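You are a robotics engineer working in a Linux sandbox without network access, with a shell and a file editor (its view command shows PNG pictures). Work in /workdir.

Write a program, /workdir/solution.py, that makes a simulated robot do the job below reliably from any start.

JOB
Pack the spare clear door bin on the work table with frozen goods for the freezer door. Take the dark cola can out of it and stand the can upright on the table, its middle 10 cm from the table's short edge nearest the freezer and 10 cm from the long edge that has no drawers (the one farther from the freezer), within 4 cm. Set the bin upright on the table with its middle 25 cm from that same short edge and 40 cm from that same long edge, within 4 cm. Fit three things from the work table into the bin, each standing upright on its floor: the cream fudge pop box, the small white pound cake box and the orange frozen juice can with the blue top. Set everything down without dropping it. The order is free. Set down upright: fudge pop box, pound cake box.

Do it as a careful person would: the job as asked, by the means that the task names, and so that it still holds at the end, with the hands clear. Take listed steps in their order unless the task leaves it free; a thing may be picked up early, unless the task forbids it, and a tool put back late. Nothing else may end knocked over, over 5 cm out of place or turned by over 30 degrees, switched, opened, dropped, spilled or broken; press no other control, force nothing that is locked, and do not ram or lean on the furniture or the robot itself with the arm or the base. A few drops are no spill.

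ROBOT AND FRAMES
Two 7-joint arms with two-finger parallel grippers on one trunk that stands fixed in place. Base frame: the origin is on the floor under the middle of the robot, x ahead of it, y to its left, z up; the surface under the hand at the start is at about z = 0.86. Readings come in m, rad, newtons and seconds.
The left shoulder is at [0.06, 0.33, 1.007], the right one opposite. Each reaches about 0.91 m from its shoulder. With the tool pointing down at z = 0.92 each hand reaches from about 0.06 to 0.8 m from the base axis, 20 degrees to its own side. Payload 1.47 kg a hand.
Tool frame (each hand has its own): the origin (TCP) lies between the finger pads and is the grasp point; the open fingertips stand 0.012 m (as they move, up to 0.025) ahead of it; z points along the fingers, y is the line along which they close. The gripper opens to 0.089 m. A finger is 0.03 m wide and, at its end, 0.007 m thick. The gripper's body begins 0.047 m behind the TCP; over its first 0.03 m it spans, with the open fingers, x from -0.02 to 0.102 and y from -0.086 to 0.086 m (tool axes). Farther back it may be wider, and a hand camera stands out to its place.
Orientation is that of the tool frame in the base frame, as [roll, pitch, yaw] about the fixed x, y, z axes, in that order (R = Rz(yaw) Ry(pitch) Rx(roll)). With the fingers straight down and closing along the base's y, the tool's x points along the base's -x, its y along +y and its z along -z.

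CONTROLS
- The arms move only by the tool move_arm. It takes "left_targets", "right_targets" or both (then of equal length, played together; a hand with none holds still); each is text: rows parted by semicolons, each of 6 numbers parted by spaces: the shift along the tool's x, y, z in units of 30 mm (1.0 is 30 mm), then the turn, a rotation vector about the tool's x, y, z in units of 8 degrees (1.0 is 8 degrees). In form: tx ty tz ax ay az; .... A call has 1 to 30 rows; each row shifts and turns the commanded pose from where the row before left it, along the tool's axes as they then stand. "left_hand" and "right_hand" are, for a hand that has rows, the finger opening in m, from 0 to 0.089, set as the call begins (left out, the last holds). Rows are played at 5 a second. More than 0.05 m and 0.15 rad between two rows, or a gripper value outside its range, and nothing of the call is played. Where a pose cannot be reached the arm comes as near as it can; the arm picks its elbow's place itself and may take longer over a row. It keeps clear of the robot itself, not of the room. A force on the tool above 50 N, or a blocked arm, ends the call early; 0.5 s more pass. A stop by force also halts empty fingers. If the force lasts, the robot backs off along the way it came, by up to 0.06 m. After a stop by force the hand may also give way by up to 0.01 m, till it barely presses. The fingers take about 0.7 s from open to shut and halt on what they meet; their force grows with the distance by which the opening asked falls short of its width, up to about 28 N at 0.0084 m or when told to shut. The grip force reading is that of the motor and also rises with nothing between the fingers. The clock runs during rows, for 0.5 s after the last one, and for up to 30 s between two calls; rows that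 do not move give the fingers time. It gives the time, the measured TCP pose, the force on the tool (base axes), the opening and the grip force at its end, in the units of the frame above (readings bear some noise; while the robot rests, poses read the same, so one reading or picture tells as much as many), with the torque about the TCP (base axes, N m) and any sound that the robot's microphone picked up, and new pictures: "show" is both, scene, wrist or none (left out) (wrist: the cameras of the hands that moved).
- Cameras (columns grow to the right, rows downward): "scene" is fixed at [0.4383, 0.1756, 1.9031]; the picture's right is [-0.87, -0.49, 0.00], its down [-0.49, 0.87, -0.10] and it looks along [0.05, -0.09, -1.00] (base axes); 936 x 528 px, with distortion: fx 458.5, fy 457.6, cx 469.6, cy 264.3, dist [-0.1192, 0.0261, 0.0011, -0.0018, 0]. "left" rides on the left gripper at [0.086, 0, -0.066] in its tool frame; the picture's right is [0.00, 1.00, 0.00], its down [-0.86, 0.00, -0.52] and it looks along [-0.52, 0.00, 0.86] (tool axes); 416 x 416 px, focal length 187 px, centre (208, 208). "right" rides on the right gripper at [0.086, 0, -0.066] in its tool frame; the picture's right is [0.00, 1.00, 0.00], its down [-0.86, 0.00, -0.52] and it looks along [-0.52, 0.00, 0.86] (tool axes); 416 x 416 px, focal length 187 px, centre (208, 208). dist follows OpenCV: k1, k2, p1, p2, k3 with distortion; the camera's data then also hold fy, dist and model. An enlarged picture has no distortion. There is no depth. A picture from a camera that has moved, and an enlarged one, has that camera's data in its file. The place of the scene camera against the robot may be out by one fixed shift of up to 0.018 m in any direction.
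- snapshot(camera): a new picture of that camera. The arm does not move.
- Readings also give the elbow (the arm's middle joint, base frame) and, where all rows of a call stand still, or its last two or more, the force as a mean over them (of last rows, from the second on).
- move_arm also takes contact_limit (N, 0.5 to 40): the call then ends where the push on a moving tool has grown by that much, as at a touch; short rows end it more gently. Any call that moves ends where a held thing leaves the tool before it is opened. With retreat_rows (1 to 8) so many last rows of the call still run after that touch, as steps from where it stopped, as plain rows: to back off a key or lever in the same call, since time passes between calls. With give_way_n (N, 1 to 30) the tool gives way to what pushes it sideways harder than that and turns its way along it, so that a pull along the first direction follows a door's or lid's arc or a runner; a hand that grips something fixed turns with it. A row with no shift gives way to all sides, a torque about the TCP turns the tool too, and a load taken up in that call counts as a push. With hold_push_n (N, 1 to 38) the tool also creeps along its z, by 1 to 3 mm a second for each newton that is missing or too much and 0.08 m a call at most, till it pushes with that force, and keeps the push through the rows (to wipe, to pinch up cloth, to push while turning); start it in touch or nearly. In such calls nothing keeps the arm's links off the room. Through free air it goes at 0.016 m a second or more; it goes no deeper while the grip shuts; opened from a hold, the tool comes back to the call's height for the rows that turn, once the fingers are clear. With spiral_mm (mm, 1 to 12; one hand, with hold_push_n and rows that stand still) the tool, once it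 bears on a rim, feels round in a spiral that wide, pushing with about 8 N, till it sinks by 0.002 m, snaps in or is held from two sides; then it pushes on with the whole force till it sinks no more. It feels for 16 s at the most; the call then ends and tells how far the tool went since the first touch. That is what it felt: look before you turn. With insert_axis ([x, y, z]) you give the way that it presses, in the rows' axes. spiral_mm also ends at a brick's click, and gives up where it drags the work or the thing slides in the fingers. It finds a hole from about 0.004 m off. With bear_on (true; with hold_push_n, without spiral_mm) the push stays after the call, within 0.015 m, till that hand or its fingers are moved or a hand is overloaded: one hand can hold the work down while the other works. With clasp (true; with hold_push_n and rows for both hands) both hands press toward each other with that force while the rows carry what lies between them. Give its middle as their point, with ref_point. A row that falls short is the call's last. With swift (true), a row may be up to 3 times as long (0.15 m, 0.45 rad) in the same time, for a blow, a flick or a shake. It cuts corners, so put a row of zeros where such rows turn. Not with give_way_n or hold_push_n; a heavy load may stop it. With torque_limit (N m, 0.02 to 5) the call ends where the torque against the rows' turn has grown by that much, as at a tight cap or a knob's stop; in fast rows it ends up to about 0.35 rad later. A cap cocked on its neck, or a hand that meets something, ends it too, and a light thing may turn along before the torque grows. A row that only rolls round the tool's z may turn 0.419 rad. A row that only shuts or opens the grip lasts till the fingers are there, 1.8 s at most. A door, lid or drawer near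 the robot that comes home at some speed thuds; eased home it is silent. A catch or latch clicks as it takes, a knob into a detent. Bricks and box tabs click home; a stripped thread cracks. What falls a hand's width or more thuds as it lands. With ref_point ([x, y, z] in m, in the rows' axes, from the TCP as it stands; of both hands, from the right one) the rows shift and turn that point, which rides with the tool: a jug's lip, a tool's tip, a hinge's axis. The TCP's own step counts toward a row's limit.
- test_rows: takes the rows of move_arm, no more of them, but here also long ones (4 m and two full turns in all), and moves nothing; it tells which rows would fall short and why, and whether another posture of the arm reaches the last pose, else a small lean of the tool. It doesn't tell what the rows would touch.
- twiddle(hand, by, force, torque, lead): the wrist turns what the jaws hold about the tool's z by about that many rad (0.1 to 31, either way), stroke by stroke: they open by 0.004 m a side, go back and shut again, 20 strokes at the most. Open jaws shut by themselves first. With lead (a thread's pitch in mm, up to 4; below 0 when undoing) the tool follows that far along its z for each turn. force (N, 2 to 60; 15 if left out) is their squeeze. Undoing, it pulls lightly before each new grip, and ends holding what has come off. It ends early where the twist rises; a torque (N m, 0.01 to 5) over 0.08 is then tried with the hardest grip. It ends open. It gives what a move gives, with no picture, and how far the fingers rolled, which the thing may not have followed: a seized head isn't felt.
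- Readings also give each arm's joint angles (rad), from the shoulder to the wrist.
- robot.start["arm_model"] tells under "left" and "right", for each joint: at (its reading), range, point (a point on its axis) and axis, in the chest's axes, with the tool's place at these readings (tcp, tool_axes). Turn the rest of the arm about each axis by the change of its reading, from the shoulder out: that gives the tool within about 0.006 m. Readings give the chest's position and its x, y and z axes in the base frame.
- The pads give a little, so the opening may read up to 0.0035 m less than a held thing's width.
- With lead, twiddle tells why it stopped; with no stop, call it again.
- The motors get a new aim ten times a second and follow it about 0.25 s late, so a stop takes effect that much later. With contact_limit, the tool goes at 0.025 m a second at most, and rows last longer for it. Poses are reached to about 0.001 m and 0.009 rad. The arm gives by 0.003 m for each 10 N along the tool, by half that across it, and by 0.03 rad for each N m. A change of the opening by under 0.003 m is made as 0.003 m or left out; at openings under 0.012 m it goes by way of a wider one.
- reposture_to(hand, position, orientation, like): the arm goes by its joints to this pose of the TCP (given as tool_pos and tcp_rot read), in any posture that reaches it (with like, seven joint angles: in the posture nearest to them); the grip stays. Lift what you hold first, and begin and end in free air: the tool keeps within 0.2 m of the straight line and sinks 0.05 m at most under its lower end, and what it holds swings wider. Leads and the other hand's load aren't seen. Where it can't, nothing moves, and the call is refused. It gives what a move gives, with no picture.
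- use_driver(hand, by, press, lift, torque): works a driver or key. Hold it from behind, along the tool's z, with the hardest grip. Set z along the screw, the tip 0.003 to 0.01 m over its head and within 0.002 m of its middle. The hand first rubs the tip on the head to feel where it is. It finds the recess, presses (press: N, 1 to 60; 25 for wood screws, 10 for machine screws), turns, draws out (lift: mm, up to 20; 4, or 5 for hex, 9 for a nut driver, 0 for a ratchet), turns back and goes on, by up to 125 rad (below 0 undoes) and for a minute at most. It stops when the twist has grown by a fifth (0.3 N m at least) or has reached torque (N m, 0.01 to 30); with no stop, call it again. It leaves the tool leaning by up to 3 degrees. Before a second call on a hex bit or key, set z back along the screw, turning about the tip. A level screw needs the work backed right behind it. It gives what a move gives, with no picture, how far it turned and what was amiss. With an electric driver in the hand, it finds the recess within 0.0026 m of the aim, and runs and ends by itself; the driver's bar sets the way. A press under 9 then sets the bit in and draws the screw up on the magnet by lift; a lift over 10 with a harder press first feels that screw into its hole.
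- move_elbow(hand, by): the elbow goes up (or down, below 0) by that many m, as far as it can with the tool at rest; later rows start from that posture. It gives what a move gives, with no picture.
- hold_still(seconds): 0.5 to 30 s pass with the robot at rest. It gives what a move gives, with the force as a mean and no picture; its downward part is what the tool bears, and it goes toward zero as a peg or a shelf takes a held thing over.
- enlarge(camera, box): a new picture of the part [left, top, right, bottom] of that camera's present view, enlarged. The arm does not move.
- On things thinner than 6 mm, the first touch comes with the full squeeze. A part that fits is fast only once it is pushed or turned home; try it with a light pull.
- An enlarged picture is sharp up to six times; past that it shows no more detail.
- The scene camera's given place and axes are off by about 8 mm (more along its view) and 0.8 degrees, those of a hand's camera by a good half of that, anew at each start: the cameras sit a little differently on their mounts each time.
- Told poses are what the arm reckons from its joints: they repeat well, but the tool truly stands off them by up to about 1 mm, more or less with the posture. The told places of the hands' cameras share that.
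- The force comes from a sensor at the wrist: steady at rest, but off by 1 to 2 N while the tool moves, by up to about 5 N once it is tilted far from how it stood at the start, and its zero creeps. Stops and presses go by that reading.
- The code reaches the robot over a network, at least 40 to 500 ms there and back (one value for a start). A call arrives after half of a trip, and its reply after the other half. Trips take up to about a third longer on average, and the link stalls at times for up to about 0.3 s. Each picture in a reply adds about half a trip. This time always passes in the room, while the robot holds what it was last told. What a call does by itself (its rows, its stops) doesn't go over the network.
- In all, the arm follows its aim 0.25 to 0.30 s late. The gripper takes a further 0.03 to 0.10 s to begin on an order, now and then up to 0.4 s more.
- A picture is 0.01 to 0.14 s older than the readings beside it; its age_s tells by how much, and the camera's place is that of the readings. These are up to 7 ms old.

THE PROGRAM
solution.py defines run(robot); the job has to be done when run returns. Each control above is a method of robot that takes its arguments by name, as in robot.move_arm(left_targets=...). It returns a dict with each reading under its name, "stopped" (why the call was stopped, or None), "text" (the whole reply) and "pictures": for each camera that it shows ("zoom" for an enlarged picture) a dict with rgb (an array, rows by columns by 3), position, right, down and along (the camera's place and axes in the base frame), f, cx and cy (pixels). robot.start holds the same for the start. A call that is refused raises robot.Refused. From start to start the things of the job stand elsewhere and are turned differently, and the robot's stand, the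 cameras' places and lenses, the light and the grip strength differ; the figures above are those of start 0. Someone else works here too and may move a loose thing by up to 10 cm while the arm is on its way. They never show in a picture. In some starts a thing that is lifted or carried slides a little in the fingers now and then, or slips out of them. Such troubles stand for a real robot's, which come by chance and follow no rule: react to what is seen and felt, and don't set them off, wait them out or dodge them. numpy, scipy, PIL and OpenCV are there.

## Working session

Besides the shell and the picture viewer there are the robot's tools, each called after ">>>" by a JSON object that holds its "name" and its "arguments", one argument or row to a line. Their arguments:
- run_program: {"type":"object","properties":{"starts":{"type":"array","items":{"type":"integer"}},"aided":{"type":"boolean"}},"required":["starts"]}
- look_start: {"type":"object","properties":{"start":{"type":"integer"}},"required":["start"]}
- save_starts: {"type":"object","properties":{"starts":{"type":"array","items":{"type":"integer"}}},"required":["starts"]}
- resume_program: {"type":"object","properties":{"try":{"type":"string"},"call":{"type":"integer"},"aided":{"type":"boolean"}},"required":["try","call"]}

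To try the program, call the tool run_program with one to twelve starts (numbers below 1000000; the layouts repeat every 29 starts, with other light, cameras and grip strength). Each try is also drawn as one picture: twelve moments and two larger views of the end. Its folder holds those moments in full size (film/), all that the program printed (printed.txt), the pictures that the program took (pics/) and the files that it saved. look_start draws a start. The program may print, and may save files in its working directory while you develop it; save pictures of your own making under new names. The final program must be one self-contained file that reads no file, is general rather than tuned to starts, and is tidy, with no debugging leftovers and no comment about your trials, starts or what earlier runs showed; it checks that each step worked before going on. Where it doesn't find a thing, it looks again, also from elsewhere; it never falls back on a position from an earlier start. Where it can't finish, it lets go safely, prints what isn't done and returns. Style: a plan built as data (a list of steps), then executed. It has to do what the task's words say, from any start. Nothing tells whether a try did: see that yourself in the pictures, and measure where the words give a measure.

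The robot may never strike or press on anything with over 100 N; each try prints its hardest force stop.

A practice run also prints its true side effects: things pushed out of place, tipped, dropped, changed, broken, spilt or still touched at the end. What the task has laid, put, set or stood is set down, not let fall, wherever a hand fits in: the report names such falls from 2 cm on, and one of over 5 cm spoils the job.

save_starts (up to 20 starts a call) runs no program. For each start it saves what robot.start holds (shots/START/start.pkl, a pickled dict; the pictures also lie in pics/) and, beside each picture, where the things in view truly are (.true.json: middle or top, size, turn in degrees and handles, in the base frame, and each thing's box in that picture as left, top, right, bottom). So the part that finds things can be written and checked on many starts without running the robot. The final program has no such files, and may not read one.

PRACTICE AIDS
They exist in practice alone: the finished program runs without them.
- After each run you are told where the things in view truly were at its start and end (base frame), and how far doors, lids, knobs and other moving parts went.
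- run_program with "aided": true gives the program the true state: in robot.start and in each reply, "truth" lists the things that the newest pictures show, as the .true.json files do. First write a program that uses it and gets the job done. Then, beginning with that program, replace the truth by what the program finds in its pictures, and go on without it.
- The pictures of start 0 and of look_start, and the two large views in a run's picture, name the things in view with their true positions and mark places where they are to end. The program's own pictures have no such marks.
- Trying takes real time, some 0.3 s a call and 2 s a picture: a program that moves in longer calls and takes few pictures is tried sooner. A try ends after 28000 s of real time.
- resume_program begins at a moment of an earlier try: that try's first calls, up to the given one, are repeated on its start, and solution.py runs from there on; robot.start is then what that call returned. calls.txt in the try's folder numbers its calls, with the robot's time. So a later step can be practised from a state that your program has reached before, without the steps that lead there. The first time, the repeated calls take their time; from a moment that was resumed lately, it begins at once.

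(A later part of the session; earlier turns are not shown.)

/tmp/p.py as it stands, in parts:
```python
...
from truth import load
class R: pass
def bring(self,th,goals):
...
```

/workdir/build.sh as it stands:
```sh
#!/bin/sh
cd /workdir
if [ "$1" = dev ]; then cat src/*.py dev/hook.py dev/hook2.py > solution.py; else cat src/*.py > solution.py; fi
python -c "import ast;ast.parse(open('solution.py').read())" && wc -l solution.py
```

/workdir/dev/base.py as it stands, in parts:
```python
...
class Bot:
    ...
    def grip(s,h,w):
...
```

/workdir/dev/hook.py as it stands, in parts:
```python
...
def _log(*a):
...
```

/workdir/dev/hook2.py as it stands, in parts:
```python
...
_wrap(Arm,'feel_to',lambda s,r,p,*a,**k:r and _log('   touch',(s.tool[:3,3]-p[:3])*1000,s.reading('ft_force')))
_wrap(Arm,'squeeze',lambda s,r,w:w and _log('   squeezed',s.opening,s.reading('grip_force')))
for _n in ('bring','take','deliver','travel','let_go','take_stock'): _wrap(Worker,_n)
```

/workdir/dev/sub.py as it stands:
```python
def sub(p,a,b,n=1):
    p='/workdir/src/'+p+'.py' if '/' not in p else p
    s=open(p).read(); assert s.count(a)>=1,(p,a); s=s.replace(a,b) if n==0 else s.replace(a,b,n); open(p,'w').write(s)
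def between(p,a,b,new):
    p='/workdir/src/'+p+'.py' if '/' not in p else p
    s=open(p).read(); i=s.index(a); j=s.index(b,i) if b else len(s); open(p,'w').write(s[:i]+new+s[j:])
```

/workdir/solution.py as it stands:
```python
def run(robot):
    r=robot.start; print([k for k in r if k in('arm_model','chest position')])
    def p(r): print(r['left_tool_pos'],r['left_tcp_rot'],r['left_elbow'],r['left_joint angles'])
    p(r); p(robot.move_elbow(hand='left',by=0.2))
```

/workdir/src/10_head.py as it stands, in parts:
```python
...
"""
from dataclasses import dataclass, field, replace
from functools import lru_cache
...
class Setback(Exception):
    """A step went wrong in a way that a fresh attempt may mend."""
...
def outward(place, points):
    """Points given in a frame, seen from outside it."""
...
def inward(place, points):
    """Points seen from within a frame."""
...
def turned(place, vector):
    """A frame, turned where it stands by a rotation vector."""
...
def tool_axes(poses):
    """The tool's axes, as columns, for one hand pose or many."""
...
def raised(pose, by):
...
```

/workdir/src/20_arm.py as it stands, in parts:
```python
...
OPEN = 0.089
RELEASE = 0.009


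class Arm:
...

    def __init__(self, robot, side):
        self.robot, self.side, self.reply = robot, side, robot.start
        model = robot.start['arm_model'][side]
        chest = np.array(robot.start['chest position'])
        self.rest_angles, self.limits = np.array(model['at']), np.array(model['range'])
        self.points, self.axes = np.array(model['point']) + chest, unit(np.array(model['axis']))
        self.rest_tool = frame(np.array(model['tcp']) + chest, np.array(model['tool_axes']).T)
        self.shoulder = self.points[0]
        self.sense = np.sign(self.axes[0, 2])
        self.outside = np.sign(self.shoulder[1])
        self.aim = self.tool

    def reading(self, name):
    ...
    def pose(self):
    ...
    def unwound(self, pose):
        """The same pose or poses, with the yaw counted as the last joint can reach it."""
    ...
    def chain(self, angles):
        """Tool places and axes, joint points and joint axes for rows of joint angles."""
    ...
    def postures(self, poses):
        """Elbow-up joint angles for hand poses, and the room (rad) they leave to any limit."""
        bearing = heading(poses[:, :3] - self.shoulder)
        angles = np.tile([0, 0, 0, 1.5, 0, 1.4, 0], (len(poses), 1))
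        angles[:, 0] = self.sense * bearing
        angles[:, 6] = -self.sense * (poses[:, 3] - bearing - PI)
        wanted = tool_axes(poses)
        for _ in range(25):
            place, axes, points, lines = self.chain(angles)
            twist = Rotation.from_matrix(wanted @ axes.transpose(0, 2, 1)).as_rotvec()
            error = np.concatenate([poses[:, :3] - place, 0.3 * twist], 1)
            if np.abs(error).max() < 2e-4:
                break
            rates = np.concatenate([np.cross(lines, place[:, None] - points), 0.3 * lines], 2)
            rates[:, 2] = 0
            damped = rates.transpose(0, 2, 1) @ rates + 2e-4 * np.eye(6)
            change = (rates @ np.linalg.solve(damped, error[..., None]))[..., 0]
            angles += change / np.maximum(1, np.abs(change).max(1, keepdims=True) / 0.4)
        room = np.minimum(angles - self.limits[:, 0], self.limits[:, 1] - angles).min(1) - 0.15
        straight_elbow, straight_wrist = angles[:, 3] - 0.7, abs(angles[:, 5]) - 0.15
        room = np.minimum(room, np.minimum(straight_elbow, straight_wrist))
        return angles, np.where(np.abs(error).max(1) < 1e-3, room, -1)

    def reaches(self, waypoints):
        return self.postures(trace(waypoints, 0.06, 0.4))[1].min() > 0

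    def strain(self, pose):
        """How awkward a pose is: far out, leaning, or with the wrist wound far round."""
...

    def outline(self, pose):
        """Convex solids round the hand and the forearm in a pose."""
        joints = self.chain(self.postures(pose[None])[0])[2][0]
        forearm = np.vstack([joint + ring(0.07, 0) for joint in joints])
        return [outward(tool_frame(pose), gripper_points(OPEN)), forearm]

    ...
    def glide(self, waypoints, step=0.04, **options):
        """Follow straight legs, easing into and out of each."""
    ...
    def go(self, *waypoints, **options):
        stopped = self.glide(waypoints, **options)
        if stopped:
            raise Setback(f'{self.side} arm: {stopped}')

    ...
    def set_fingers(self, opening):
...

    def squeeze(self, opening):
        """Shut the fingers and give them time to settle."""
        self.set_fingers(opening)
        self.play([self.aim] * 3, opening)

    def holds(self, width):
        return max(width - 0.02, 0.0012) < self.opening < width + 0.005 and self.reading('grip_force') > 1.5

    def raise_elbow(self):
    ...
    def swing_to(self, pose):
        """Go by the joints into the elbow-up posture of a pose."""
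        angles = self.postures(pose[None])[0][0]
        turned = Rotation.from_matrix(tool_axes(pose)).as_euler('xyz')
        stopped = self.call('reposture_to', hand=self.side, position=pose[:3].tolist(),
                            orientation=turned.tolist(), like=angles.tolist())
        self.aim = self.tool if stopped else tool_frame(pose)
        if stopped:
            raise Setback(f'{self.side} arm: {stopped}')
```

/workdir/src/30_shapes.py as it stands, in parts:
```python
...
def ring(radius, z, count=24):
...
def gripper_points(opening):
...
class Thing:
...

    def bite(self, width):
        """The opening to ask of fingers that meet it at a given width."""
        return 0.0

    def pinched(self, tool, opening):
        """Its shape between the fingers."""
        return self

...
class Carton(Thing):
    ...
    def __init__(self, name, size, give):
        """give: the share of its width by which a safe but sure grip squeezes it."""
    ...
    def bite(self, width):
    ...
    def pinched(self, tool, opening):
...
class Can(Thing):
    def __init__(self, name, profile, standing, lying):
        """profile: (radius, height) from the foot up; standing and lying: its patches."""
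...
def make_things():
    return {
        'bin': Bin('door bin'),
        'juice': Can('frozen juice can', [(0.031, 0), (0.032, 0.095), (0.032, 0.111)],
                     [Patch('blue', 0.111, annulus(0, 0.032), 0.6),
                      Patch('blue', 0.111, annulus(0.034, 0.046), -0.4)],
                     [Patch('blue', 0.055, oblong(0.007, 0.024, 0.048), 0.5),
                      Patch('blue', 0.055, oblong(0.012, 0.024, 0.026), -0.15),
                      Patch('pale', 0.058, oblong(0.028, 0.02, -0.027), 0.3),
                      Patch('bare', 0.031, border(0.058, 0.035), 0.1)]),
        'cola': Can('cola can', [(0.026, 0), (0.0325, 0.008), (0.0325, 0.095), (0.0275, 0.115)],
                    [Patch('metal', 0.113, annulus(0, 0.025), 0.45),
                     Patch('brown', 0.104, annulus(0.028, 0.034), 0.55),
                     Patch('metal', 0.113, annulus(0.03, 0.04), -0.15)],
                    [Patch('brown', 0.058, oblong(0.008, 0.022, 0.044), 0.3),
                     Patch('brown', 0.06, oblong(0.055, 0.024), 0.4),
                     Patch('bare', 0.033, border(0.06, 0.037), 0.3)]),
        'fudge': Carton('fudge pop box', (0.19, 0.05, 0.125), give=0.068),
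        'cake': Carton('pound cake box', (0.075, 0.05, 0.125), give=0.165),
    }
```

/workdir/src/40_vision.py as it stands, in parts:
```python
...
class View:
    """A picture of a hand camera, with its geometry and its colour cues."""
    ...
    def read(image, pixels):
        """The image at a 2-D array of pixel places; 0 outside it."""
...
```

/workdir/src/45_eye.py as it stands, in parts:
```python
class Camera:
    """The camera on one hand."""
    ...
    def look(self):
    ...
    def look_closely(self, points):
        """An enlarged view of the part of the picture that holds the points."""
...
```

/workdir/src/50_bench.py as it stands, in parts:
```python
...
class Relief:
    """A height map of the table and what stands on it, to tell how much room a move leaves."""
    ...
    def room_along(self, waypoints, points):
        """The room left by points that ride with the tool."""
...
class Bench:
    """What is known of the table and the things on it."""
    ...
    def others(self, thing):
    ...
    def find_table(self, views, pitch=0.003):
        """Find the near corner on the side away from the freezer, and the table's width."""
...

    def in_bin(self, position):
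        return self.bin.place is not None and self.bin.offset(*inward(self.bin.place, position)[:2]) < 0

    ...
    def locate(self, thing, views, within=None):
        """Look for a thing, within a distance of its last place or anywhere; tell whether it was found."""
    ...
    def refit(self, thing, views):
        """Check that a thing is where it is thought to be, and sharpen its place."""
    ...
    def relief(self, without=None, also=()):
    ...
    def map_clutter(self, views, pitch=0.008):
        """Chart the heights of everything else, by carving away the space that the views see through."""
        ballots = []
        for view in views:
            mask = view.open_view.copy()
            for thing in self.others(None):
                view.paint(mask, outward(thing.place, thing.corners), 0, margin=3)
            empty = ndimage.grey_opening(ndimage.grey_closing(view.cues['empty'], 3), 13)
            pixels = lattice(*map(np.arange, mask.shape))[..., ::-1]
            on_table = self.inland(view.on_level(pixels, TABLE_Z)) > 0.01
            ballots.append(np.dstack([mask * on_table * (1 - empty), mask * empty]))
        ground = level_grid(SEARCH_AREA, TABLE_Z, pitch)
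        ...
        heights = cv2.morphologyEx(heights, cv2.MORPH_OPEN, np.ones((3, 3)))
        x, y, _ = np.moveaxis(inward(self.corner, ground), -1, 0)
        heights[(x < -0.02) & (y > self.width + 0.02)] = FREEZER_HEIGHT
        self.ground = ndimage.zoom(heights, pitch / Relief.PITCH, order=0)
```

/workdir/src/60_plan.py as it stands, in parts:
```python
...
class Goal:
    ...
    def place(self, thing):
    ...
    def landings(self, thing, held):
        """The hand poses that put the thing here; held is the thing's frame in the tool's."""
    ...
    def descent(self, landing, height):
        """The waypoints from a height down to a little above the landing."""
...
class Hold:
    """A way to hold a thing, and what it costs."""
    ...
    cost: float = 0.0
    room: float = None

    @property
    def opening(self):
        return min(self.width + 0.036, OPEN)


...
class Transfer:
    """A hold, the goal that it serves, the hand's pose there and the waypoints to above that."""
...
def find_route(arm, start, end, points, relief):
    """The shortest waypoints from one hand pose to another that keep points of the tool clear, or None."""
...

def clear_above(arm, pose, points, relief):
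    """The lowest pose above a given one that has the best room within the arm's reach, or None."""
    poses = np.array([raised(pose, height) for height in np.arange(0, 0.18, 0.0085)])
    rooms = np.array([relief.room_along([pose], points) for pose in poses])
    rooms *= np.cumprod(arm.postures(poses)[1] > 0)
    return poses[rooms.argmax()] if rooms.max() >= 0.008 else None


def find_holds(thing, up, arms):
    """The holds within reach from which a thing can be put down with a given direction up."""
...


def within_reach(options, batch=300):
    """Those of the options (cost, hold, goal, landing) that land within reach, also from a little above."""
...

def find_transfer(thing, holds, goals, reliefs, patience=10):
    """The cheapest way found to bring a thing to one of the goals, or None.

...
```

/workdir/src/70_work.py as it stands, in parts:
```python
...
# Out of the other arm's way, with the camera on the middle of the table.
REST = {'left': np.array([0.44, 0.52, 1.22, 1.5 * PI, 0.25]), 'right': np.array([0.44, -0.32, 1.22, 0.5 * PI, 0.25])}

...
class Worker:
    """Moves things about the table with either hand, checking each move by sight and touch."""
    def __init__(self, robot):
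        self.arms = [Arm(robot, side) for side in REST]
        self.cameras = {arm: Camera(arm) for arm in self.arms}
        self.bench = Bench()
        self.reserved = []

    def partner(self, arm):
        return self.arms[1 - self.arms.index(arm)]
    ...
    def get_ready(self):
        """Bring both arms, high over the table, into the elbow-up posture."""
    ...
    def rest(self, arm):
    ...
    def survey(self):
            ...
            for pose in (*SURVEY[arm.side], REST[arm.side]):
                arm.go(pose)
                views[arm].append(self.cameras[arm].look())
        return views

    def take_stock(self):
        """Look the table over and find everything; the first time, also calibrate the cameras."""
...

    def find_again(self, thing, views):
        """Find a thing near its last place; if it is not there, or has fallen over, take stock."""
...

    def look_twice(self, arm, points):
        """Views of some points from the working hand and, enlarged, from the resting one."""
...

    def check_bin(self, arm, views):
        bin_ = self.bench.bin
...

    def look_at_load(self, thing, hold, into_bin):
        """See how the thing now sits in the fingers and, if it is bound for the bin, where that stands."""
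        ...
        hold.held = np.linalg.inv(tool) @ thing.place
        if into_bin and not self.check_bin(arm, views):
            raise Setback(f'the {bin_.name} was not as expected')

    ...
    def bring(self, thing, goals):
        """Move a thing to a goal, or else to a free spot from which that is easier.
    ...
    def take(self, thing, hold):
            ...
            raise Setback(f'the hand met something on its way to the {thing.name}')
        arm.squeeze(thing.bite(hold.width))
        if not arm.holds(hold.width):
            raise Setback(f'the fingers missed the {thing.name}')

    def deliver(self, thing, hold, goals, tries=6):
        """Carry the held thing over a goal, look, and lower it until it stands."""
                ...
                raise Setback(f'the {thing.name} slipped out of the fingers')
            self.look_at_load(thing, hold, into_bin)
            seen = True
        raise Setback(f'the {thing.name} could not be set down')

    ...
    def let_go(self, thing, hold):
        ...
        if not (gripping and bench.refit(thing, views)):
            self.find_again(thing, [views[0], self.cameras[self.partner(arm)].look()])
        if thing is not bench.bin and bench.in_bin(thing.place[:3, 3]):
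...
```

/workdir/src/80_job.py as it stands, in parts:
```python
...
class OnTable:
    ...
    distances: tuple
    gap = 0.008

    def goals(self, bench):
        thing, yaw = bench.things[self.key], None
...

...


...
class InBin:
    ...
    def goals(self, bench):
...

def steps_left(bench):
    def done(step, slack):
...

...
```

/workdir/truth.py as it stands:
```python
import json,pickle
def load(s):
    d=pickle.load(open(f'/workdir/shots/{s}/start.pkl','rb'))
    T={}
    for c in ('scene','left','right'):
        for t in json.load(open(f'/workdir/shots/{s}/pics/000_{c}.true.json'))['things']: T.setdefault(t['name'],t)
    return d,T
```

View /tmp/show.png

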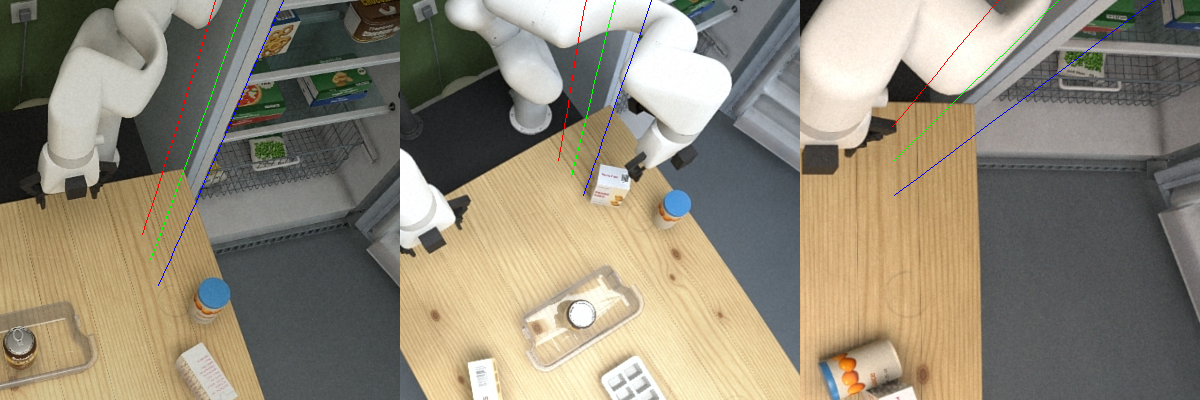

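```bash
cd /workdir && python - <<'E'
exec(open('/workdir/dev/sub.py').read())
sub('20_arm','''    def __init__(self, robot, side):
        self.robot, self.side, self.reply = robot, side, robot.start
''','''    def __init__(self, robot, side, clearance):
        """clearance tells how far points are from what the forearm has to keep off."""
        self.robot, self.side, self.clearance, self.reply = robot, side, clearance, robot.start
''')
between('20_arm',"        room = np.minimum(angles - self.limits","    def reaches",'''        forearm = np.linspace(points[:, 3], points[:, 5], 6)
        rooms = [np.minimum(angles - self.limits[:, 0], self.limits[:, 1] - angles).min(1) - 0.15,
                 angles[:, 3] - 0.7, abs(angles[:, 5]) - 0.15, 5 * (self.clearance(forearm).min(0) - 0.115)]
        return angles, np.where(np.abs(error).max(1) < 1e-3, np.min(rooms, 0), -1)

''')
sub('20_arm','''and the room (rad) they leave to any limit."""''','''and the room (rad) that each posture has.

        The room ends at the joints' limits, at a straight elbow or wrist, and
        where the forearm comes close to something.
        """''')
sub('20_arm','''    def outline(self, pose):
        """Convex solids round the hand and the forearm in a pose."""
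        joints = self.chain(self.postures(pose[None])[0])[2][0]
        forearm = np.vstack([joint + ring(0.07, 0) for joint in joints])
''','''    def joints(self, pose):
        return self.chain(self.postures(pose[None])[0])[2][0]

    def outline(self, pose):
        """Convex solids round the hand and the forearm in a pose."""
        forearm = np.vstack([joint + ring(0.07, 0) for joint in self.joints(pose)])
''')
sub('20_arm','''        stopped = self.glide(waypoints, **options)
        if stopped:
''','''        """Move through free air, and leave the elbow up."""
        stopped = self.glide(waypoints, **options)
        if np.linalg.norm(self.reading('elbow') - self.joints(self.pose)[3]) > 0.05:
            self.raise_elbow()
        if stopped:
''')
sub('20_arm',"        turned = Rotation.from_matrix(tool_axes(pose)).as_euler('xyz')","        orientation = Rotation.from_matrix(tool_axes(pose)).as_euler('xyz')")
sub('20_arm',"orientation=turned.tolist()","orientation=orientation.tolist()")
sub('50_bench','''    def in_bin(self''','''    def from_freezer(self, points):
        """How far points are from the freezer, which stands behind the table's other near corner."""
        if self.corner is None:
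            return np.full(points.shape[:-1], np.inf)
        x, y, _ = np.moveaxis(inward(self.corner, points), -1, 0)
        return np.hypot(np.maximum(x + 0.07, 0), np.maximum(self.width + 0.05 - y, 0))

    def in_bin(self''')
sub('50_bench','''        x, y, _ = np.moveaxis(inward(self.corner, ground), -1, 0)
        heights[(x < -0.02) & (y > self.width + 0.02)] = FREEZER_HEIGHT
''','''        heights[self.from_freezer(ground) < 0.05] = FREEZER_HEIGHT
''')
sub('70_work','''        self.arms = [Arm(robot, side) for side in REST]
        self.cameras = {arm: Camera(arm) for arm in self.arms}
        self.bench = Bench()
''','''        self.bench = Bench()
        self.arms = [Arm(robot, side, self.bench.from_freezer) for side in REST]
        self.cameras = {arm: Camera(arm) for arm in self.arms}
''')
sub('70_work',"np.array([0.44, 0.52, 1.22, 1.5 * PI, 0.25])","np.array([0.5, 0.48, 1.22, 1.5 * PI, 0.25])")
sub('70_work','''                arm.go(pose)
                views''','''                arm.swing_to(pose)
                views''')
between('80_job',"def steps_left",None,'''MOST_MOVES = 20
MOST_SETBACKS = 4


def steps_left(bench):
    """The steps that are not done.  Once the last thing is in the bin, the places in it no longer matter."""
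    def done(step, slack):
        return all(thing.place is not None for thing in (bench.things[step.key], bench.bin)) and step.done(bench, slack)
    return [step for step in PLAN if not done(step, done(PLAN[-1], True))]


def carry_out(step, worker):
    """Make one move toward a step: clear its goal, or move its thing, or else make room beside that."""
    bench = worker.bench
    thing = bench.things[step.key]
    if thing.place is None or bench.bin.place is None:
        worker.take_stock()
    if thing.place is None or bench.bin.place is None:
        raise Setback(f'the {(thing if thing.place is None else bench.bin).name} was not found')
    worker.reserved = [outward(each.goals(bench)[0].place(other), other.corners) for each in PLAN
                       for other in [bench.things[each.key]] if other.place is not None]
    for other, gap in bench.gaps(thing, step.goals(bench)[0].place(thing)).items():
        if gap < step.gap and other is not bench.bin:
            worker.bring(other, list)
            return
    try:
        worker.bring(thing, lambda: step.goals(bench))
    except NoWay:
        gaps = {other: gap for other, gap in bench.gaps(thing, thing.place).items()
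                if gap < 0.08 and not bench.in_bin(other.place[:3, 3])}
        if not gaps:
            raise
        worker.bring(min(gaps, key=gaps.get), list)


def execute(worker):
    """Work at the first open step until an inspection finds none left, or all that are left keep failing."""
    setbacks = Counter()
    for _ in range(MOST_MOVES):
        left = [step for step in steps_left(worker.bench) if setbacks[step.key] < MOST_SETBACKS]
        try:
            if left:
                carry_out(left[0], worker)
            elif steps_left(worker.bench) or worker.inspect() and not steps_left(worker.bench):
                return
        except (Setback, worker.refused) as setback:
            print(f'Setback: {setback}')
            setbacks.update(step.key for step in left[:1])


def run(robot):
    worker = Worker(robot)
    try:
        worker.get_ready()
        worker.take_stock()
        execute(worker)
        for arm in worker.arms:
            worker.rest(arm)
    except (Setback, robot.Refused) as setback:
        print(f'Stopped: {setback}')
    for step in steps_left(worker.bench):
        print(f'Not done: {step.wording.format(worker.bench.things[step.key].name)}')
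''')
sub('80_job',"    gap = 0.008\n","    gap = 0.008\n    wording = 'stand the {} at its place on the table'\n")
sub('80_job',"    gap = 0.0\n","    gap = 0.0\n    wording = 'stand the {} in the bin'\n")
sub('10_head',"from dataclasses","from collections import Counter\nfrom dataclasses")
sub('70_work',"        self.reserved = []\n","        self.refused, self.reserved = robot.Refused, []\n")
sub('70_work','''    def find_again(''','''    def inspect(self):
        """With the hands clear, confirm where each thing stands; failing that, take stock."""
        for arm in self.arms:
            self.rest(arm)
        views = [camera.look() for camera in self.cameras.values()]
        packed = np.vstack([outward(thing.place, thing.corners) for thing in self.bench.others(None)])
        views += [camera.look_closely(packed) for camera in self.cameras.values()]
        if not all(self.bench.refit(thing, views) for thing in self.bench.others(None)):
            self.take_stock()
        return True

    def find_again(''')
E
./build.sh dev
```

```text
1741 solution.py
```

>>> {"name": "run_program", "arguments": {
  "starts": [4,1,2,3,5,7],
  "aided": true
}}

```text
start 4: the program ran to its end; ended at 307 s after 183 calls; force stops 0; side effects: none; picture: runs/022_start4/film.png
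truly, at the start (base frame, m): drink can middle [0.56, 0.034, 0.921], turned 90.0 degrees; work table top [0.9, 0.1, 0.86], turned 90.0 degrees; door bin middle [0.563, 0.034, 0.908], turned 90.0 degrees; fudge pop box middle [0.609, -0.192, 0.922], turned 27.0 degrees; spare door bin top [0.56, 0.034, 0.863], turned 90.0 degrees; pound cake box middle [0.697, 0.38, 0.897], turned 50.0 degrees; frozen juice can middle [0.547, 0.431, 0.915], turned 98.0 degrees
truly, at the end (base frame, m): drink can middle [0.304, -0.201, 0.917], turned 90.0 degrees; work table top [0.9, 0.1, 0.86], turned 90.0 degrees; door bin middle [0.453, 0.1, 0.908], turned 90.0 degrees; fudge pop box middle [0.481, 0.109, 0.926], turned 90.0 degrees; spare door bin top [0.45, 0.1, 0.863], turned 90.0 degrees; pound cake box middle [0.417, 0.045, 0.926], turned -90.0 degrees; frozen juice can middle [0.419, 0.157, 0.919], turned 99.0 degrees
truly, parts that move: cloth drawer slides from 0 (shut) to 360 (open) mm: -0 at the start, -0 to -0 on the way, -0 at the end

start 1: the program ran to its end; ended at 312 s after 171 calls; force stops 0; side effects: cake broken; picture: runs/022_start1/film.png
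truly, at the start (base frame, m): drink can middle [0.641, 0.1, 0.921], turned 90.0 degrees; work table top [0.9, 0.1, 0.86], turned 90.0 degrees; door bin middle [0.643, 0.1, 0.908], turned 90.0 degrees; fudge pop box middle [0.7, -0.17, 0.922], turned 159.0 degrees; spare door bin top [0.641, 0.1, 0.863], turned 90.0 degrees; pound cake box middle [0.418, 0.334, 0.922], turned 47.0 degrees; frozen juice can middle [0.543, 0.431, 0.915], turned -89.0 degrees
truly, at the end (base frame, m): drink can middle [0.3, -0.201, 0.917], turned 158.0 degrees; work table top [0.9, 0.1, 0.86], turned 90.0 degrees; door bin middle [0.451, 0.1, 0.908], turned 91.0 degrees; fudge pop box middle [0.479, 0.106, 0.926], turned -89.0 degrees; spare door bin top [0.449, 0.1, 0.863], turned 91.0 degrees; pound cake box middle [0.413, 0.046, 0.926], turned -89.0 degrees; frozen juice can middle [0.417, 0.154, 0.919], turned -88.0 degrees
truly, parts that move: cloth drawer slides from 0 (shut) to 360 (open) mm: -0 at the start, -0 to -0 on the way, -0 at the end; kitchen scale tare button slides from 0 (shut) to 2 (open) mm: -0 at the start, -0 to -0 on the way, -0 at the end
Setback: the door bin was not as expected

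start 2: the program ran to its end; ended at 260 s after 136 calls; force stops 0; side effects: none; picture: runs/022_start2/film.png
truly, at the start (base frame, m): drink can middle [0.61, 0.058, 0.921], turned 90.0 degrees; work table top [0.95, 0.1, 0.86], turned 90.0 degrees; door bin middle [0.612, 0.058, 0.908], turned 90.0 degrees; fudge pop box middle [0.497, -0.274, 0.922], turned 1.0 degrees; spare door bin top [0.61, 0.058, 0.863], turned 90.0 degrees; pound cake box middle [0.746, 0.222, 0.922], turned 73.0 degrees; frozen juice can middle [0.41, 0.462, 0.915], turned 88.0 degrees
truly, at the end (base frame, m): drink can middle [0.351, -0.197, 0.917], turned 90.0 degrees; work table top [0.95, 0.1, 0.86], turned 90.0 degrees; door bin middle [0.503, 0.101, 0.908], turned 90.0 degrees; fudge pop box middle [0.534, 0.105, 0.926], turned 90.0 degrees; spare door bin top [0.5, 0.101, 0.863], turned 90.0 degrees; pound cake box middle [0.465, 0.047, 0.926], turned 90.0 degrees; frozen juice can middle [0.468, 0.158, 0.919], turned 88.0 degrees
truly, parts that move: cloth drawer slides from 0 (shut) to 360 (open) mm: -0 at the start, -0 to -0 on the way, -0 at the end
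Setback: no way was found to move the fudge pop box

start 3: the program ran to its end; ended at 277 s after 141 calls; force stops 0; side effects: none; picture: runs/022_start3/film.png
truly, at the start (base frame, m): drink can middle [0.593, 0.1, 0.921], turned 90.0 degrees; work table top [0.9, 0.1, 0.86], turned 90.0 degrees; door bin middle [0.595, 0.1, 0.908], turned 90.0 degrees; fudge pop box middle [0.511, -0.127, 0.922], turned 180.0 degrees; spare door bin top [0.593, 0.1, 0.863], turned 90.0 degrees; pound cake box middle [0.518, 0.467, 0.922], turned -83.0 degrees; frozen juice can middle [0.458, 0.343, 0.915], turned -171.0 degrees; cloth drawer middle [0.582, 0.299, 0.734], slid to -0.0 (shut 0.0, open 0.36)
truly, at the end (base frame, m): drink can middle [0.3, -0.199, 0.917], turned 90.0 degrees; work table top [0.9, 0.1, 0.86], turned 90.0 degrees; door bin middle [0.451, 0.102, 0.908], turned 90.0 degrees; fudge pop box middle [0.475, 0.116, 0.926], turned -89.0 degrees; spare door bin top [0.449, 0.102, 0.863], turned 90.0 degrees; pound cake box middle [0.415, 0.048, 0.926], turned -90.0 degrees; frozen juice can middle [0.417, 0.161, 0.919], turned -170.0 degrees
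truly, parts that move: cloth drawer slides from 0 (shut) to 360 (open) mm: -0 at the start, -0 to -0 on the way, -0 at the end

start 5: the program ran to its end; ended at 267 s after 160 calls; force stops 0; side effects: none; picture: runs/022_start5/film.png
truly, at the start (base frame, m): drink can middle [0.649, 0.15, 0.921], turned 90.0 degrees; work table top [0.95, 0.15, 0.86], turned 90.0 degrees; door bin middle [0.651, 0.15, 0.908], turned 90.0 degrees; fudge pop box middle [0.618, -0.142, 0.922], turned 138.0 degrees; spare door bin top [0.649, 0.15, 0.863], turned 90.0 degrees; pound cake box middle [0.866, 0.454, 0.922], turned 51.0 degrees; frozen juice can middle [0.716, 0.436, 0.915], turned -97.0 degrees
truly, at the end (base frame, m): drink can middle [0.353, -0.15, 0.917], turned 91.0 degrees; work table top [0.95, 0.15, 0.86], turned 90.0 degrees; door bin middle [0.502, 0.147, 0.908], turned 91.0 degrees; fudge pop box middle [0.53, 0.157, 0.926], turned 91.0 degrees; spare door bin top [0.499, 0.146, 0.863], turned 91.0 degrees; pound cake box middle [0.467, 0.092, 0.926], turned 91.0 degrees; frozen juice can middle [0.467, 0.203, 0.919], turned 17.0 degrees
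truly, parts that move: cloth drawer slides from 0 (shut) to 360 (open) mm: -0 at the start, -0 to -0 on the way, -0 at the end

start 7: the program ran to its end; ended at 244 s after 140 calls; force stops 0; side effects: none; picture: runs/022_start7/film.png
truly, at the start (base frame, m): drink can middle [0.56, 0.13, 0.921], turned 90.0 degrees; work table top [0.9, 0.1, 0.86], turned 90.0 degrees; door bin middle [0.562, 0.13, 0.908], turned 90.0 degrees; fudge pop box middle [0.55, -0.19, 0.922], turned -114.0 degrees; spare door bin top [0.56, 0.13, 0.863], turned 90.0 degrees; pound cake box middle [0.67, 0.435, 0.922], turned 150.0 degrees; frozen juice can middle [0.432, 0.348, 0.915], turned -3.0 degrees; chicken bite box middle [0.84, -0.16, 0.995], turned 176.0 degrees
truly, at the end (base frame, m): drink can middle [0.299, -0.201, 0.917], turned 89.0 degrees; work table top [0.9, 0.1, 0.86], turned 90.0 degrees; door bin middle [0.452, 0.098, 0.908], turned 91.0 degrees; fudge pop box middle [0.478, 0.106, 0.926], turned -89.0 degrees; spare door bin top [0.449, 0.098, 0.863], turned 91.0 degrees; pound cake box middle [0.417, 0.043, 0.926], turned 91.0 degrees; frozen juice can middle [0.418, 0.155, 0.919], turned -4.0 degrees
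truly, parts that move: cloth drawer slides from 0 (shut) to 360 (open) mm: -0 at the start, -0 to -0 on the way, -0 at the end
```

```bash
cd /workdir && cat > dev/odd.py <<'E'
import sys,glob,re
import numpy as np
for f in sorted(sum([glob.glob('/workdir/runs/%s/log.txt'%a) for a in sys.argv[1:]],[])):
    print('==',f[14:-8]); L=open(f).read().split('\n'); cur=''
    for i,l in enumerate(L):
        show=False
        if 'PLAN' in l: cur=l.split('PLAN ')[1][:5]
        m=re.search(r'err \[([^\]]*)\]',l)
        if m and np.abs(np.array(m[1].split(),float)).max()>4: show=True
        if 'SETBACK' in l or 'False' in l or 'Traceback' in l or 'Error' in l: show=True
        if 'STOP' in l and not 'squeezed' in ''.join(L[i+1:i+3]): show=True
        if 'TRUTH' in l:
            a,b=[np.array(eval(x)) for x in re.findall(r'\[[^\]]*\]',l)[:2]]
            if a[2]-b[2]<0.003 and np.abs(a-b).max()>0.006 and not 'refit' in L[i+1] or 'tilt 0' not in l: show=True
        if 'touch' in l:
            z=float(re.search(r'\[([^\]]*)\]',l)[1].split()[2])
            if not 7<z<17: show=True
        if 'slid' in l:
            if np.abs(np.array(re.search(r'slid \[([^\]]*)\]',l)[1].split(),float)).max()>5 or abs(float(re.search(r'(-?\d+) deg',l)[1]))>3: show=True
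        if show: print(re.sub(r' +',' ',l).replace('frozen juice can','juice').replace('pound cake box','cake').replace('fudge pop box','fudge').replace('door bin','bin')[:135])
E
python dev/odd.py '022*'; grep -h "squeezed" runs/022*/log.txt | awk '{printf "%s/%s ",$4,$5}'
```

```text
== 022_start1
 48 98.0 TRUTH bin [0.643, 0.1, 0.908] 90.0 -> [0.591, 0.068, 0.908] 90.0 tilt 0
 49 98.0 TRUTH bin [0.591, 0.068, 0.908] 90.0 -> [0.584, 0.064, 0.908] 90.0 tilt 0
 50 98.0 TRUTH bin [0.584, 0.064, 0.908] 90.0 -> [0.562, 0.05, 0.908] 90.0 tilt 0
 50 98.0 locate bin False err [79.2 51.1 0. -0.1] tilt 0/0 0.09/133 0.6s
 72 135.8 SETBACK in bring the bin was not as expected
== 022_start2
125 239.9 SETBACK in choose no way was found to move the fudge
== 022_start3
== 022_start4
== 022_start5
 59 109.1 load bin slid [-5.3 0.3 3. ] -0 deg err [ 0.1 3.8 -2.3 0.2] tilt 1/1 0.47/109 0.36/106 0.36/106 0.19/109 w 0.0035 20.5N
== 022_start7
0.0629/7.4 0.0481/10.2 0.0629/6.1 0.0477/10.4 0.0628/5.5 0.048/8.7 0.0416/5.4 0.042/5.3 0.0636/6.2 0.0481/8.7 0.0628/5.2 0.0632/5.3 0.048/9.0 0.0623/6.2 0.0476/12.1 
```

```bash
cd /workdir && grep -n "cake\|squeez" runs/022_start1/log.txt | sed -n '3,12p' | cut -c1-150; sed -n '/fudge.*GOAL/,$p' runs/022_start2/log.txt | head -9 | cut -c1-170; cat > solution.py <<'E'
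def run(robot):
    z='0 0 0 0 0 0'
    def rd(tag,n=5):
        R=[robot.move_arm(left_targets=z) for _ in range(n)]
        print(tag,R[0]['left_gripper_width'],[r['left_grip_force'] for r in R])
    rd('now')
E
```

```text
40:114 212.1 PLAN pound cake box left [0.417, 0.334, 0.957, 2.387, 0.0] w 0.075 to [0.415, 0.046, 0.96, 3.155, 0.0] GOAL 0.2s
41:117 214.6 locate pound cake box True err [-0.5  0.5  0.5  0. ] tilt 0/0 0.83/60 0.83/60 0.38/64 0.32/60 0.3s
43:121 222.9    squeezed 0.0629 7.4
44:121 222.9 plan pound cake box left [0.417, 0.335, 0.956, 2.393, -0.0] w 0.075 to [0.415, 0.046, 0.96, 3.155, 0.0] GOAL 0.1s
46:125 229.4 load pound cake box slid [ 1.  -0.2 -0.6] -0 deg err [-0.3  0.2  0.6  0.4] tilt 0/0   w 0.0608 2.7N
47:125 229.4 plan pound cake box left [0.427, 0.046, 1.079, 3.155, 0.0] w 0.075 to [0.416, 0.046, 0.959, 0.012, -0.002] GOAL 0.1s
49:129 236.7 load pound cake box slid [-0.5 -0.   0.2] 0 deg err [-0.6 -0.3  1.3 -0.4] tilt 0/0   w 0.0608 2.4N
50:129 236.7 plan pound cake box left [0.428, 0.047, 1.078, 0.012, -0.002] w 0.075 to [0.415, 0.046, 0.96, 0.013, 0.0] GOAL 0.0s
52:139 252.7 refit pound cake box True err [ 0.2 -2.2 -0.5 -0.1] tilt 0/0 0.62/60
57:148 273.9    squeezed 0.0481 10.2
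113 215.0 PLAN fudge pop box right [0.497, -0.273, 0.957, 3.161, 0.0] w 0.05 to [0.529, 0.104, 0.96, 4.718, -0.0] GOAL 0.2s
117 223.2 locate fudge pop box True err [-0.9  0.8  0.5 -0.1] tilt 0/0 0.90/71 0.90/71 0.49/54 0.46/66 0.3s
121 233.4    squeezed 0.0477 10.4
121 233.4 plan fudge pop box right [0.496, -0.273, 0.957, 3.157, -0.0] w 0.05 to [0.529, 0.104, 0.96, 4.718, -0.0] GOAL 0.1s
125 239.9 refit door bin True err [-1.9  0.9  0.   0.7] tilt 0/0 0.65/35 0.61/32 0.58/33 0.54/38
125 239.9 load fudge pop box slid [-1.7 -0.2  2. ] -0 deg err [ 0.  -3.4 -1.7  0.2] tilt 1/0   w 0.0477 9.4N
125 239.9 SETBACK in choose no way was found to move the fudge pop box
126 246.7    touch [-0.1 -0.5  8. ] [ 0.2 -0.2 -5.2]
131 251.3 refit fudge pop box True err [-0.4  0.8 -0.5  0.5] tilt 0/0 0.79/86
```

```bash
cd /workdir && cat >> dev/load.py <<'E'
def state(run,n,tag=None):
    from truth import load
    V=pickle.load(open('/workdir/runs/%s/views.pkl'%run,'rb'))
    class R: Refused=KeyError
    r=R(); r.start=load(int(run.split('start')[1])%29)[0]; w=Worker(r); b=w.bench
    first=[x for x in V if x['n']==V[0]['n']]; nxt=[x for x in V if x['n']>V[0]['n']]
    views=[View(*v) for v in first[0]['views']]; b.find_table(views)
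    for k,p in (nxt[0] if nxt else first[-1])['places'].items(): b.things[k].place=p
    b.map_clutter(views)
    rec=[x for x in V if x['n']==n and tag in (None,x['tag'])][-1]
    for k,p in rec['places'].items(): b.things[k].place=p
    return w,rec
E
cat > /tmp/d.py <<'E'
import sys; sys.path.insert(0,'/workdir')
exec(open('/workdir/dev/load.py').read())
np.set_printoptions(precision=3)
w,r=state('022_start2',125,'load'); b=w.bench; th=b.things['fudge']; arm=w.arms[1]; arm.aim=r['tool']
h=Hold(arm,arm.pose,arm.pose,0.05,np.linalg.inv(r['tool'])@th.place,0,1.0); rel=w.relief(arm,th)
pts=np.vstack([gripper_points(0.05),outward(h.held,th.skin)])
print(arm.pose,clear_above(arm,arm.pose,pts,rel),arm.postures(np.array([raised(arm.pose,z) for z in (0,0.02,0.05,0.1)])))
for g in PLAN[-1].goals(b):
    for l in arm.unwound(g.landings(th,h.held)): print(l,arm.postures(np.array([l,raised(l,0.08)]))[1],rel.room_along(g.descent(l,0.1)+[l],gripper_points(0.059)),clear_above(arm,g.descent(l,0)[0],pts,rel))
E
python /tmp/d.py; cat > solution.py <<'E'
def run(robot):
    z='0 0 0 0 0 0'
    for a in (0.077,0.0735,0.0704,0.0673,0.0642,0.0611):
        robot.move_arm(left_targets=z,left_hand=a)
        R=[robot.move_arm(left_targets=z) for _ in range(3)]
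        print(a,R[0]['left_gripper_width'],[r['left_grip_force'] for r in R])
    robot.move_arm(left_targets='0 0 -0.5 0 0 0;0 0 -0.5 0 0 0');r=robot.move_arm(left_targets='0 0 0.5 0 0 0;0 0 0.5 0 0 0')
    print(r['left_gripper_width'],r['left_grip_force'])
    robot.move_arm(left_targets=z,left_hand=0.089);robot.move_arm(left_targets='0 0 -1 0 0 0;0 0 -1 0 0 0')
E
```

```text
[0.534 0.105 1.042 4.715 0.009] None (array([[ 0.745,  0.707,  0.   ,  0.817, -0.007,  1.623, -0.829],
       [ 0.745,  0.772,  0.   ,  0.646, -0.007,  1.73 , -0.829],
       [ 0.745,  0.799,  0.   ,  0.52 , -0.007,  1.818, -0.83 ],
       [ 0.745,  0.854,  0.   ,  0.3  , -0.007,  1.972, -0.831]]), array([ 0.117, -0.054, -1.   , -1.   ]))
[ 0.53   0.108  0.962  4.723 -0.001] [0.476 0.155] 0.004 None
[ 0.529  0.105  0.962  1.582 -0.001] [0.493 0.181] 0.004 [ 0.534  0.105  1.047  1.582 -0.001]
[ 0.53   0.112  0.962  4.723 -0.001] [0.455 0.121] 0.002 None
[ 0.529  0.109  0.962  1.582 -0.001] [0.472 0.15 ] 0.002 None
[ 0.53   0.104  0.962  4.723 -0.001] [0.496 0.186] 0.002 None
[ 0.529  0.101  0.962  1.582 -0.001] [0.513 0.211] 0.0 None
[ 0.53   0.116  0.962  4.723 -0.001] [0.433 0.085] 0.0 None
[ 0.529  0.113  0.962  1.582 -0.001] [0.451 0.115] 0.0 None
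[ 0.53   0.1    0.962  4.723 -0.001] [0.516 0.216] 0.0 None
[ 0.529  0.097  0.962  1.582 -0.001] [0.532 0.24 ] 0.0 None
```

>>> {"name": "resume_program", "arguments": {
  "try": "022_start1",
  "call": 119
}}

```text
start 1: the program ran to its end; ended at 249 s after 28 calls; force stops 0; side effects: none; picture: runs/023_start1/film.png
truly, at the start (base frame, m): drink can middle [0.641, 0.1, 0.921], turned 90.0 degrees; work table top [0.9, 0.1, 0.86], turned 90.0 degrees; door bin middle [0.643, 0.1, 0.908], turned 90.0 degrees; fudge pop box middle [0.7, -0.17, 0.922], turned 159.0 degrees; spare door bin top [0.641, 0.1, 0.863], turned 90.0 degrees; pound cake box middle [0.418, 0.334, 0.922], turned 47.0 degrees; frozen juice can middle [0.543, 0.431, 0.915], turned -89.0 degrees
truly, at the end (base frame, m): drink can middle [0.3, -0.201, 0.917], turned 158.0 degrees; work table top [0.9, 0.1, 0.86], turned 90.0 degrees; door bin middle [0.451, 0.1, 0.908], turned 91.0 degrees; fudge pop box middle [0.7, -0.17, 0.922], turned 159.0 degrees; spare door bin top [0.449, 0.1, 0.863], turned 91.0 degrees; pound cake box middle [0.419, 0.334, 0.922], turned 47.0 degrees; frozen juice can middle [0.417, 0.154, 0.919], turned -88.0 degrees
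0.077 0.0764 [0.1, 0.0, 0.1]
0.0735 0.0736 [1.2, 0.4, 0.6]
0.0704 0.0705 [1.7, 1.0, 1.2]
0.0673 0.0663 [3.0, 2.8, 3.0]
0.0642 0.0647 [3.5, 3.7, 3.1]
0.0611 0.0629 [4.5, 4.6, 4.7]
0.0624 4.1
```

```bash
cd /workdir && python - <<'E'
exec(open('/workdir/dev/sub.py').read())
between('30_shapes',"    def bite(self, width):\n        \"\"\"The","    def pinched(self, tool, opening):\n        \"\"\"Its",'''    def bites(self, width):
        """The openings to ask, one after the other, of fingers that meet it at a given width."""
        return [max(width + 0.005, 0.013), 0.0]

''')
sub('30_shapes','''    def bite(self, width):
        return width * (1 - self.give) - 0.0015
''','''    def bites(self, width):
        return np.arange(width * (1 - self.give) - 0.0015, width + 0.004, FINGER_STEP)[::-1]
''')
sub('30_shapes',"give=0.165","give=0.16")
sub('20_arm',"RELEASE = 0.009\n","RELEASE = 0.009\nFINGER_STEP = 0.0032\n")
between('20_arm',"    def squeeze(","    def holds(",'''    def squeeze(self, openings):
        """Shut the fingers step by step, so that they never strike, and give them time to settle."""
        for opening in (*openings, None):
            self.set_fingers(opening)

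''')
sub('70_work',"thing.bite(hold.width)","thing.bites(hold.width)")
sub('dev/hook2.py',"lambda s,r,w:w and _log(","lambda s,r,w:w[-1] and _log(")
between('60_plan',"def clear_above(","def find_holds(",'''def clear_above(arm, pose, points, relief):
    """The lowest pose above a given one that has the best room within the arm's reach, and that room."""
    poses = np.array([raised(pose, height) for height in np.arange(0, 0.2, 0.0085)])
    rooms = np.array([relief.room_along([pose], points) for pose in poses])
    rooms *= np.cumprod(arm.postures(poses)[1] > 0)
    return poses[rooms.argmax()], rooms.max()


''')
between('60_plan',"def find_transfer(",None,'''def find_transfer(thing, holds, goals, reliefs, patience=12):
    """The cheapest way found to bring a thing to one of the goals, or None.

    reliefs tells for each arm what it has to keep clear of, the thing itself left out.
    """
    options = [(hold.cost + hold.arm.strain(landing) + hold.inertia * abs(landing[3] - hold.grip[3]) + 0.02 * rank,
                hold, goal, landing)
               for hold, (rank, goal) in product(holds, enumerate(goals))
               for landing in hold.arm.unwound(goal.landings(thing, hold.held))
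               if abs(landing[4]) <= goal.most_tilt + 0.1 * hold.taken]
    best, least = None, np.inf
    for cost, hold, goal, landing in within_reach(sorted(options, key=lambda option: option[0])):
        arm, relief = hold.arm, reliefs[hold.arm]
        if cost + 0.1 >= least or patience == 0:
            break
        if hold.room is None:
            closing = np.vstack([gripper_points(gap) for gap in np.linspace(hold.width, hold.opening, 3)])
            hold.room = min(relief.room_along([hold.hover, hold.grip], gripper_points(hold.opening)),
                            relief.room_along([hold.grip], closing))
        descent = goal.descent(landing, 0.1) + [landing]
        room = hold.room and relief.room_along(descent, gripper_points(hold.width + RELEASE))
        if not room or (cost := cost + 0.0011 / hold.room + 0.0008 / room) >= least:
            continue
        points = np.vstack([gripper_points(hold.width), outward(hold.held, thing.skin)])
        (start, at_start), (end, at_end) = (clear_above(arm, pose, points, relief)
                                            for pose in (hold.grip, goal.descent(landing, 0)[0]))
        headroom = min(at_start, at_end)
        way = headroom >= (0.002 if hold.taken else 0.008) and find_route(arm, start, end, points, relief)
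        patience -= 1
        if way and (cost := cost + 30 * (Relief.MARGINS[-1] - headroom)) < least:
            best, least = Transfer(hold, goal, landing, [start] + way), cost
    return best
''')
sub('60_plan','''    room: float = None

''','''    room: float = None
    taken: bool = False
    inertia: float = 0.05  # the cost of each radian by which the hand turns on its way

''')
sub('70_work',"            raise Setback(f'the fingers missed the {thing.name}')\n","            raise Setback(f'the fingers missed the {thing.name}')\n        hold.taken = True\n")
sub('70_work',"            self.look_at_load(thing, hold, into_bin)\n            seen = True\n","            self.look_at_load(thing, hold, into_bin)\n            seen, hold.inertia = True, 0.5\n")
between('70_work',"    def find_again(","    def look_twice(",'''    def search(self, thing, views):
        """Look for a thing near its last place, if need be again with both cameras wide."""
        return (self.bench.locate(thing, views, within=0.14) or
                self.bench.locate(thing, [camera.look() for camera in self.cameras.values()], within=0.14))

    def find_again(self, thing, views):
        """Find a thing near its last place; if it is not there, or has fallen over, take stock."""
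        up = thing.place[2, :3]
        if not self.search(thing, views) or thing.place[2, :3] @ up < 0.9:
            self.take_stock()
            raise Setback(f'the {thing.name} was not as expected')

''')
between('70_work',"    def check_bin(","    def look_at_load(","")
sub('70_work',"if into_bin and not self.check_bin(arm, views):","if into_bin and not (self.bench.refit(bin_, views) or self.search(bin_, views)):")
sub('70_work',"self.find_again(thing, [views[0], self.cameras[self.partner(arm)].look()])","self.find_again(thing, views)")
E
./build.sh dev; sed -i 's/^class R: pass/class R: Refused=KeyError/' /tmp/p.py; python /tmp/p.py 2 6 | cut -c1-110
```

```text
1746 solution.py
runs/010_start2/survey.pkl 0.0 0 [0. 0. 1.]
   cola c right [0.61, 0.06, 0.95, 3.14, -0.2] 0.065 -> [0.35, -0.2, 0.95, 3.14, -0.2] 3 G 0.6
   door b left [0.54, 0.06, 0.94, 1.57, 0.0] 0.0025 -> [0.44, 0.1, 0.94, 1.57, 0.0] 2 G 0.1
   frozen left [0.41, 0.46, 0.94, 3.14, 0.0] 0.064 -> [0.47, 0.16, 0.95, 3.14, 0.0] 3 G 0.5
   pound  left [0.74, 0.22, 0.96, 2.84, -0.2] 0.075 -> [0.47, 0.05, 0.96, 3.14, -0.2] 3 G 0.2
   fudge  right [0.5, -0.27, 0.96, 3.16, 0.0] 0.05 -> [0.53, 0.11, 0.96, 4.71, -0.0] 3 G 0.6
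runs/010_start6/survey.pkl 0.15050579599638192 0 [0. 0. 1.]
   cola c right [0.56, 0.03, 0.95, 3.53, 0.0] 0.065 -> [0.3, -0.2, 0.95, 3.53, 0.0] 4 G 0.6
   door b left [0.5, 0.03, 0.94, 1.57, 0.0] 0.0025 -> [0.39, 0.1, 0.94, 1.57, 0.0] 2 G 0.1
   pound  left [0.68, 0.34, 0.96, 3.48, 0.0] 0.05 -> [0.5, 0.41, 0.96, 3.53, 0.0] 3 s 0.2
   frozen left [0.63, 0.28, 0.91, 1.9, 0.65] 0.064 -> [0.37, 0.34, 0.93, 1.96, -0.92] 3 s 0.2
   frozen left [0.38, 0.32, 0.94, 3.14, 0.0] 0.064 -> [0.42, 0.16, 0.95, 3.14, -0.0] 3 G 0.5
   pound  left [0.5, 0.41, 0.96, 1.96, 0.0] 0.075 -> [0.42, 0.05, 0.96, 3.14, 0.0] 3 G 0.2
   fudge  right [0.53, -0.24, 0.96, 2.97, 0.0] 0.05 -> [0.48, 0.11, 0.96, 4.71, 0.0] 3 G 0.2
```

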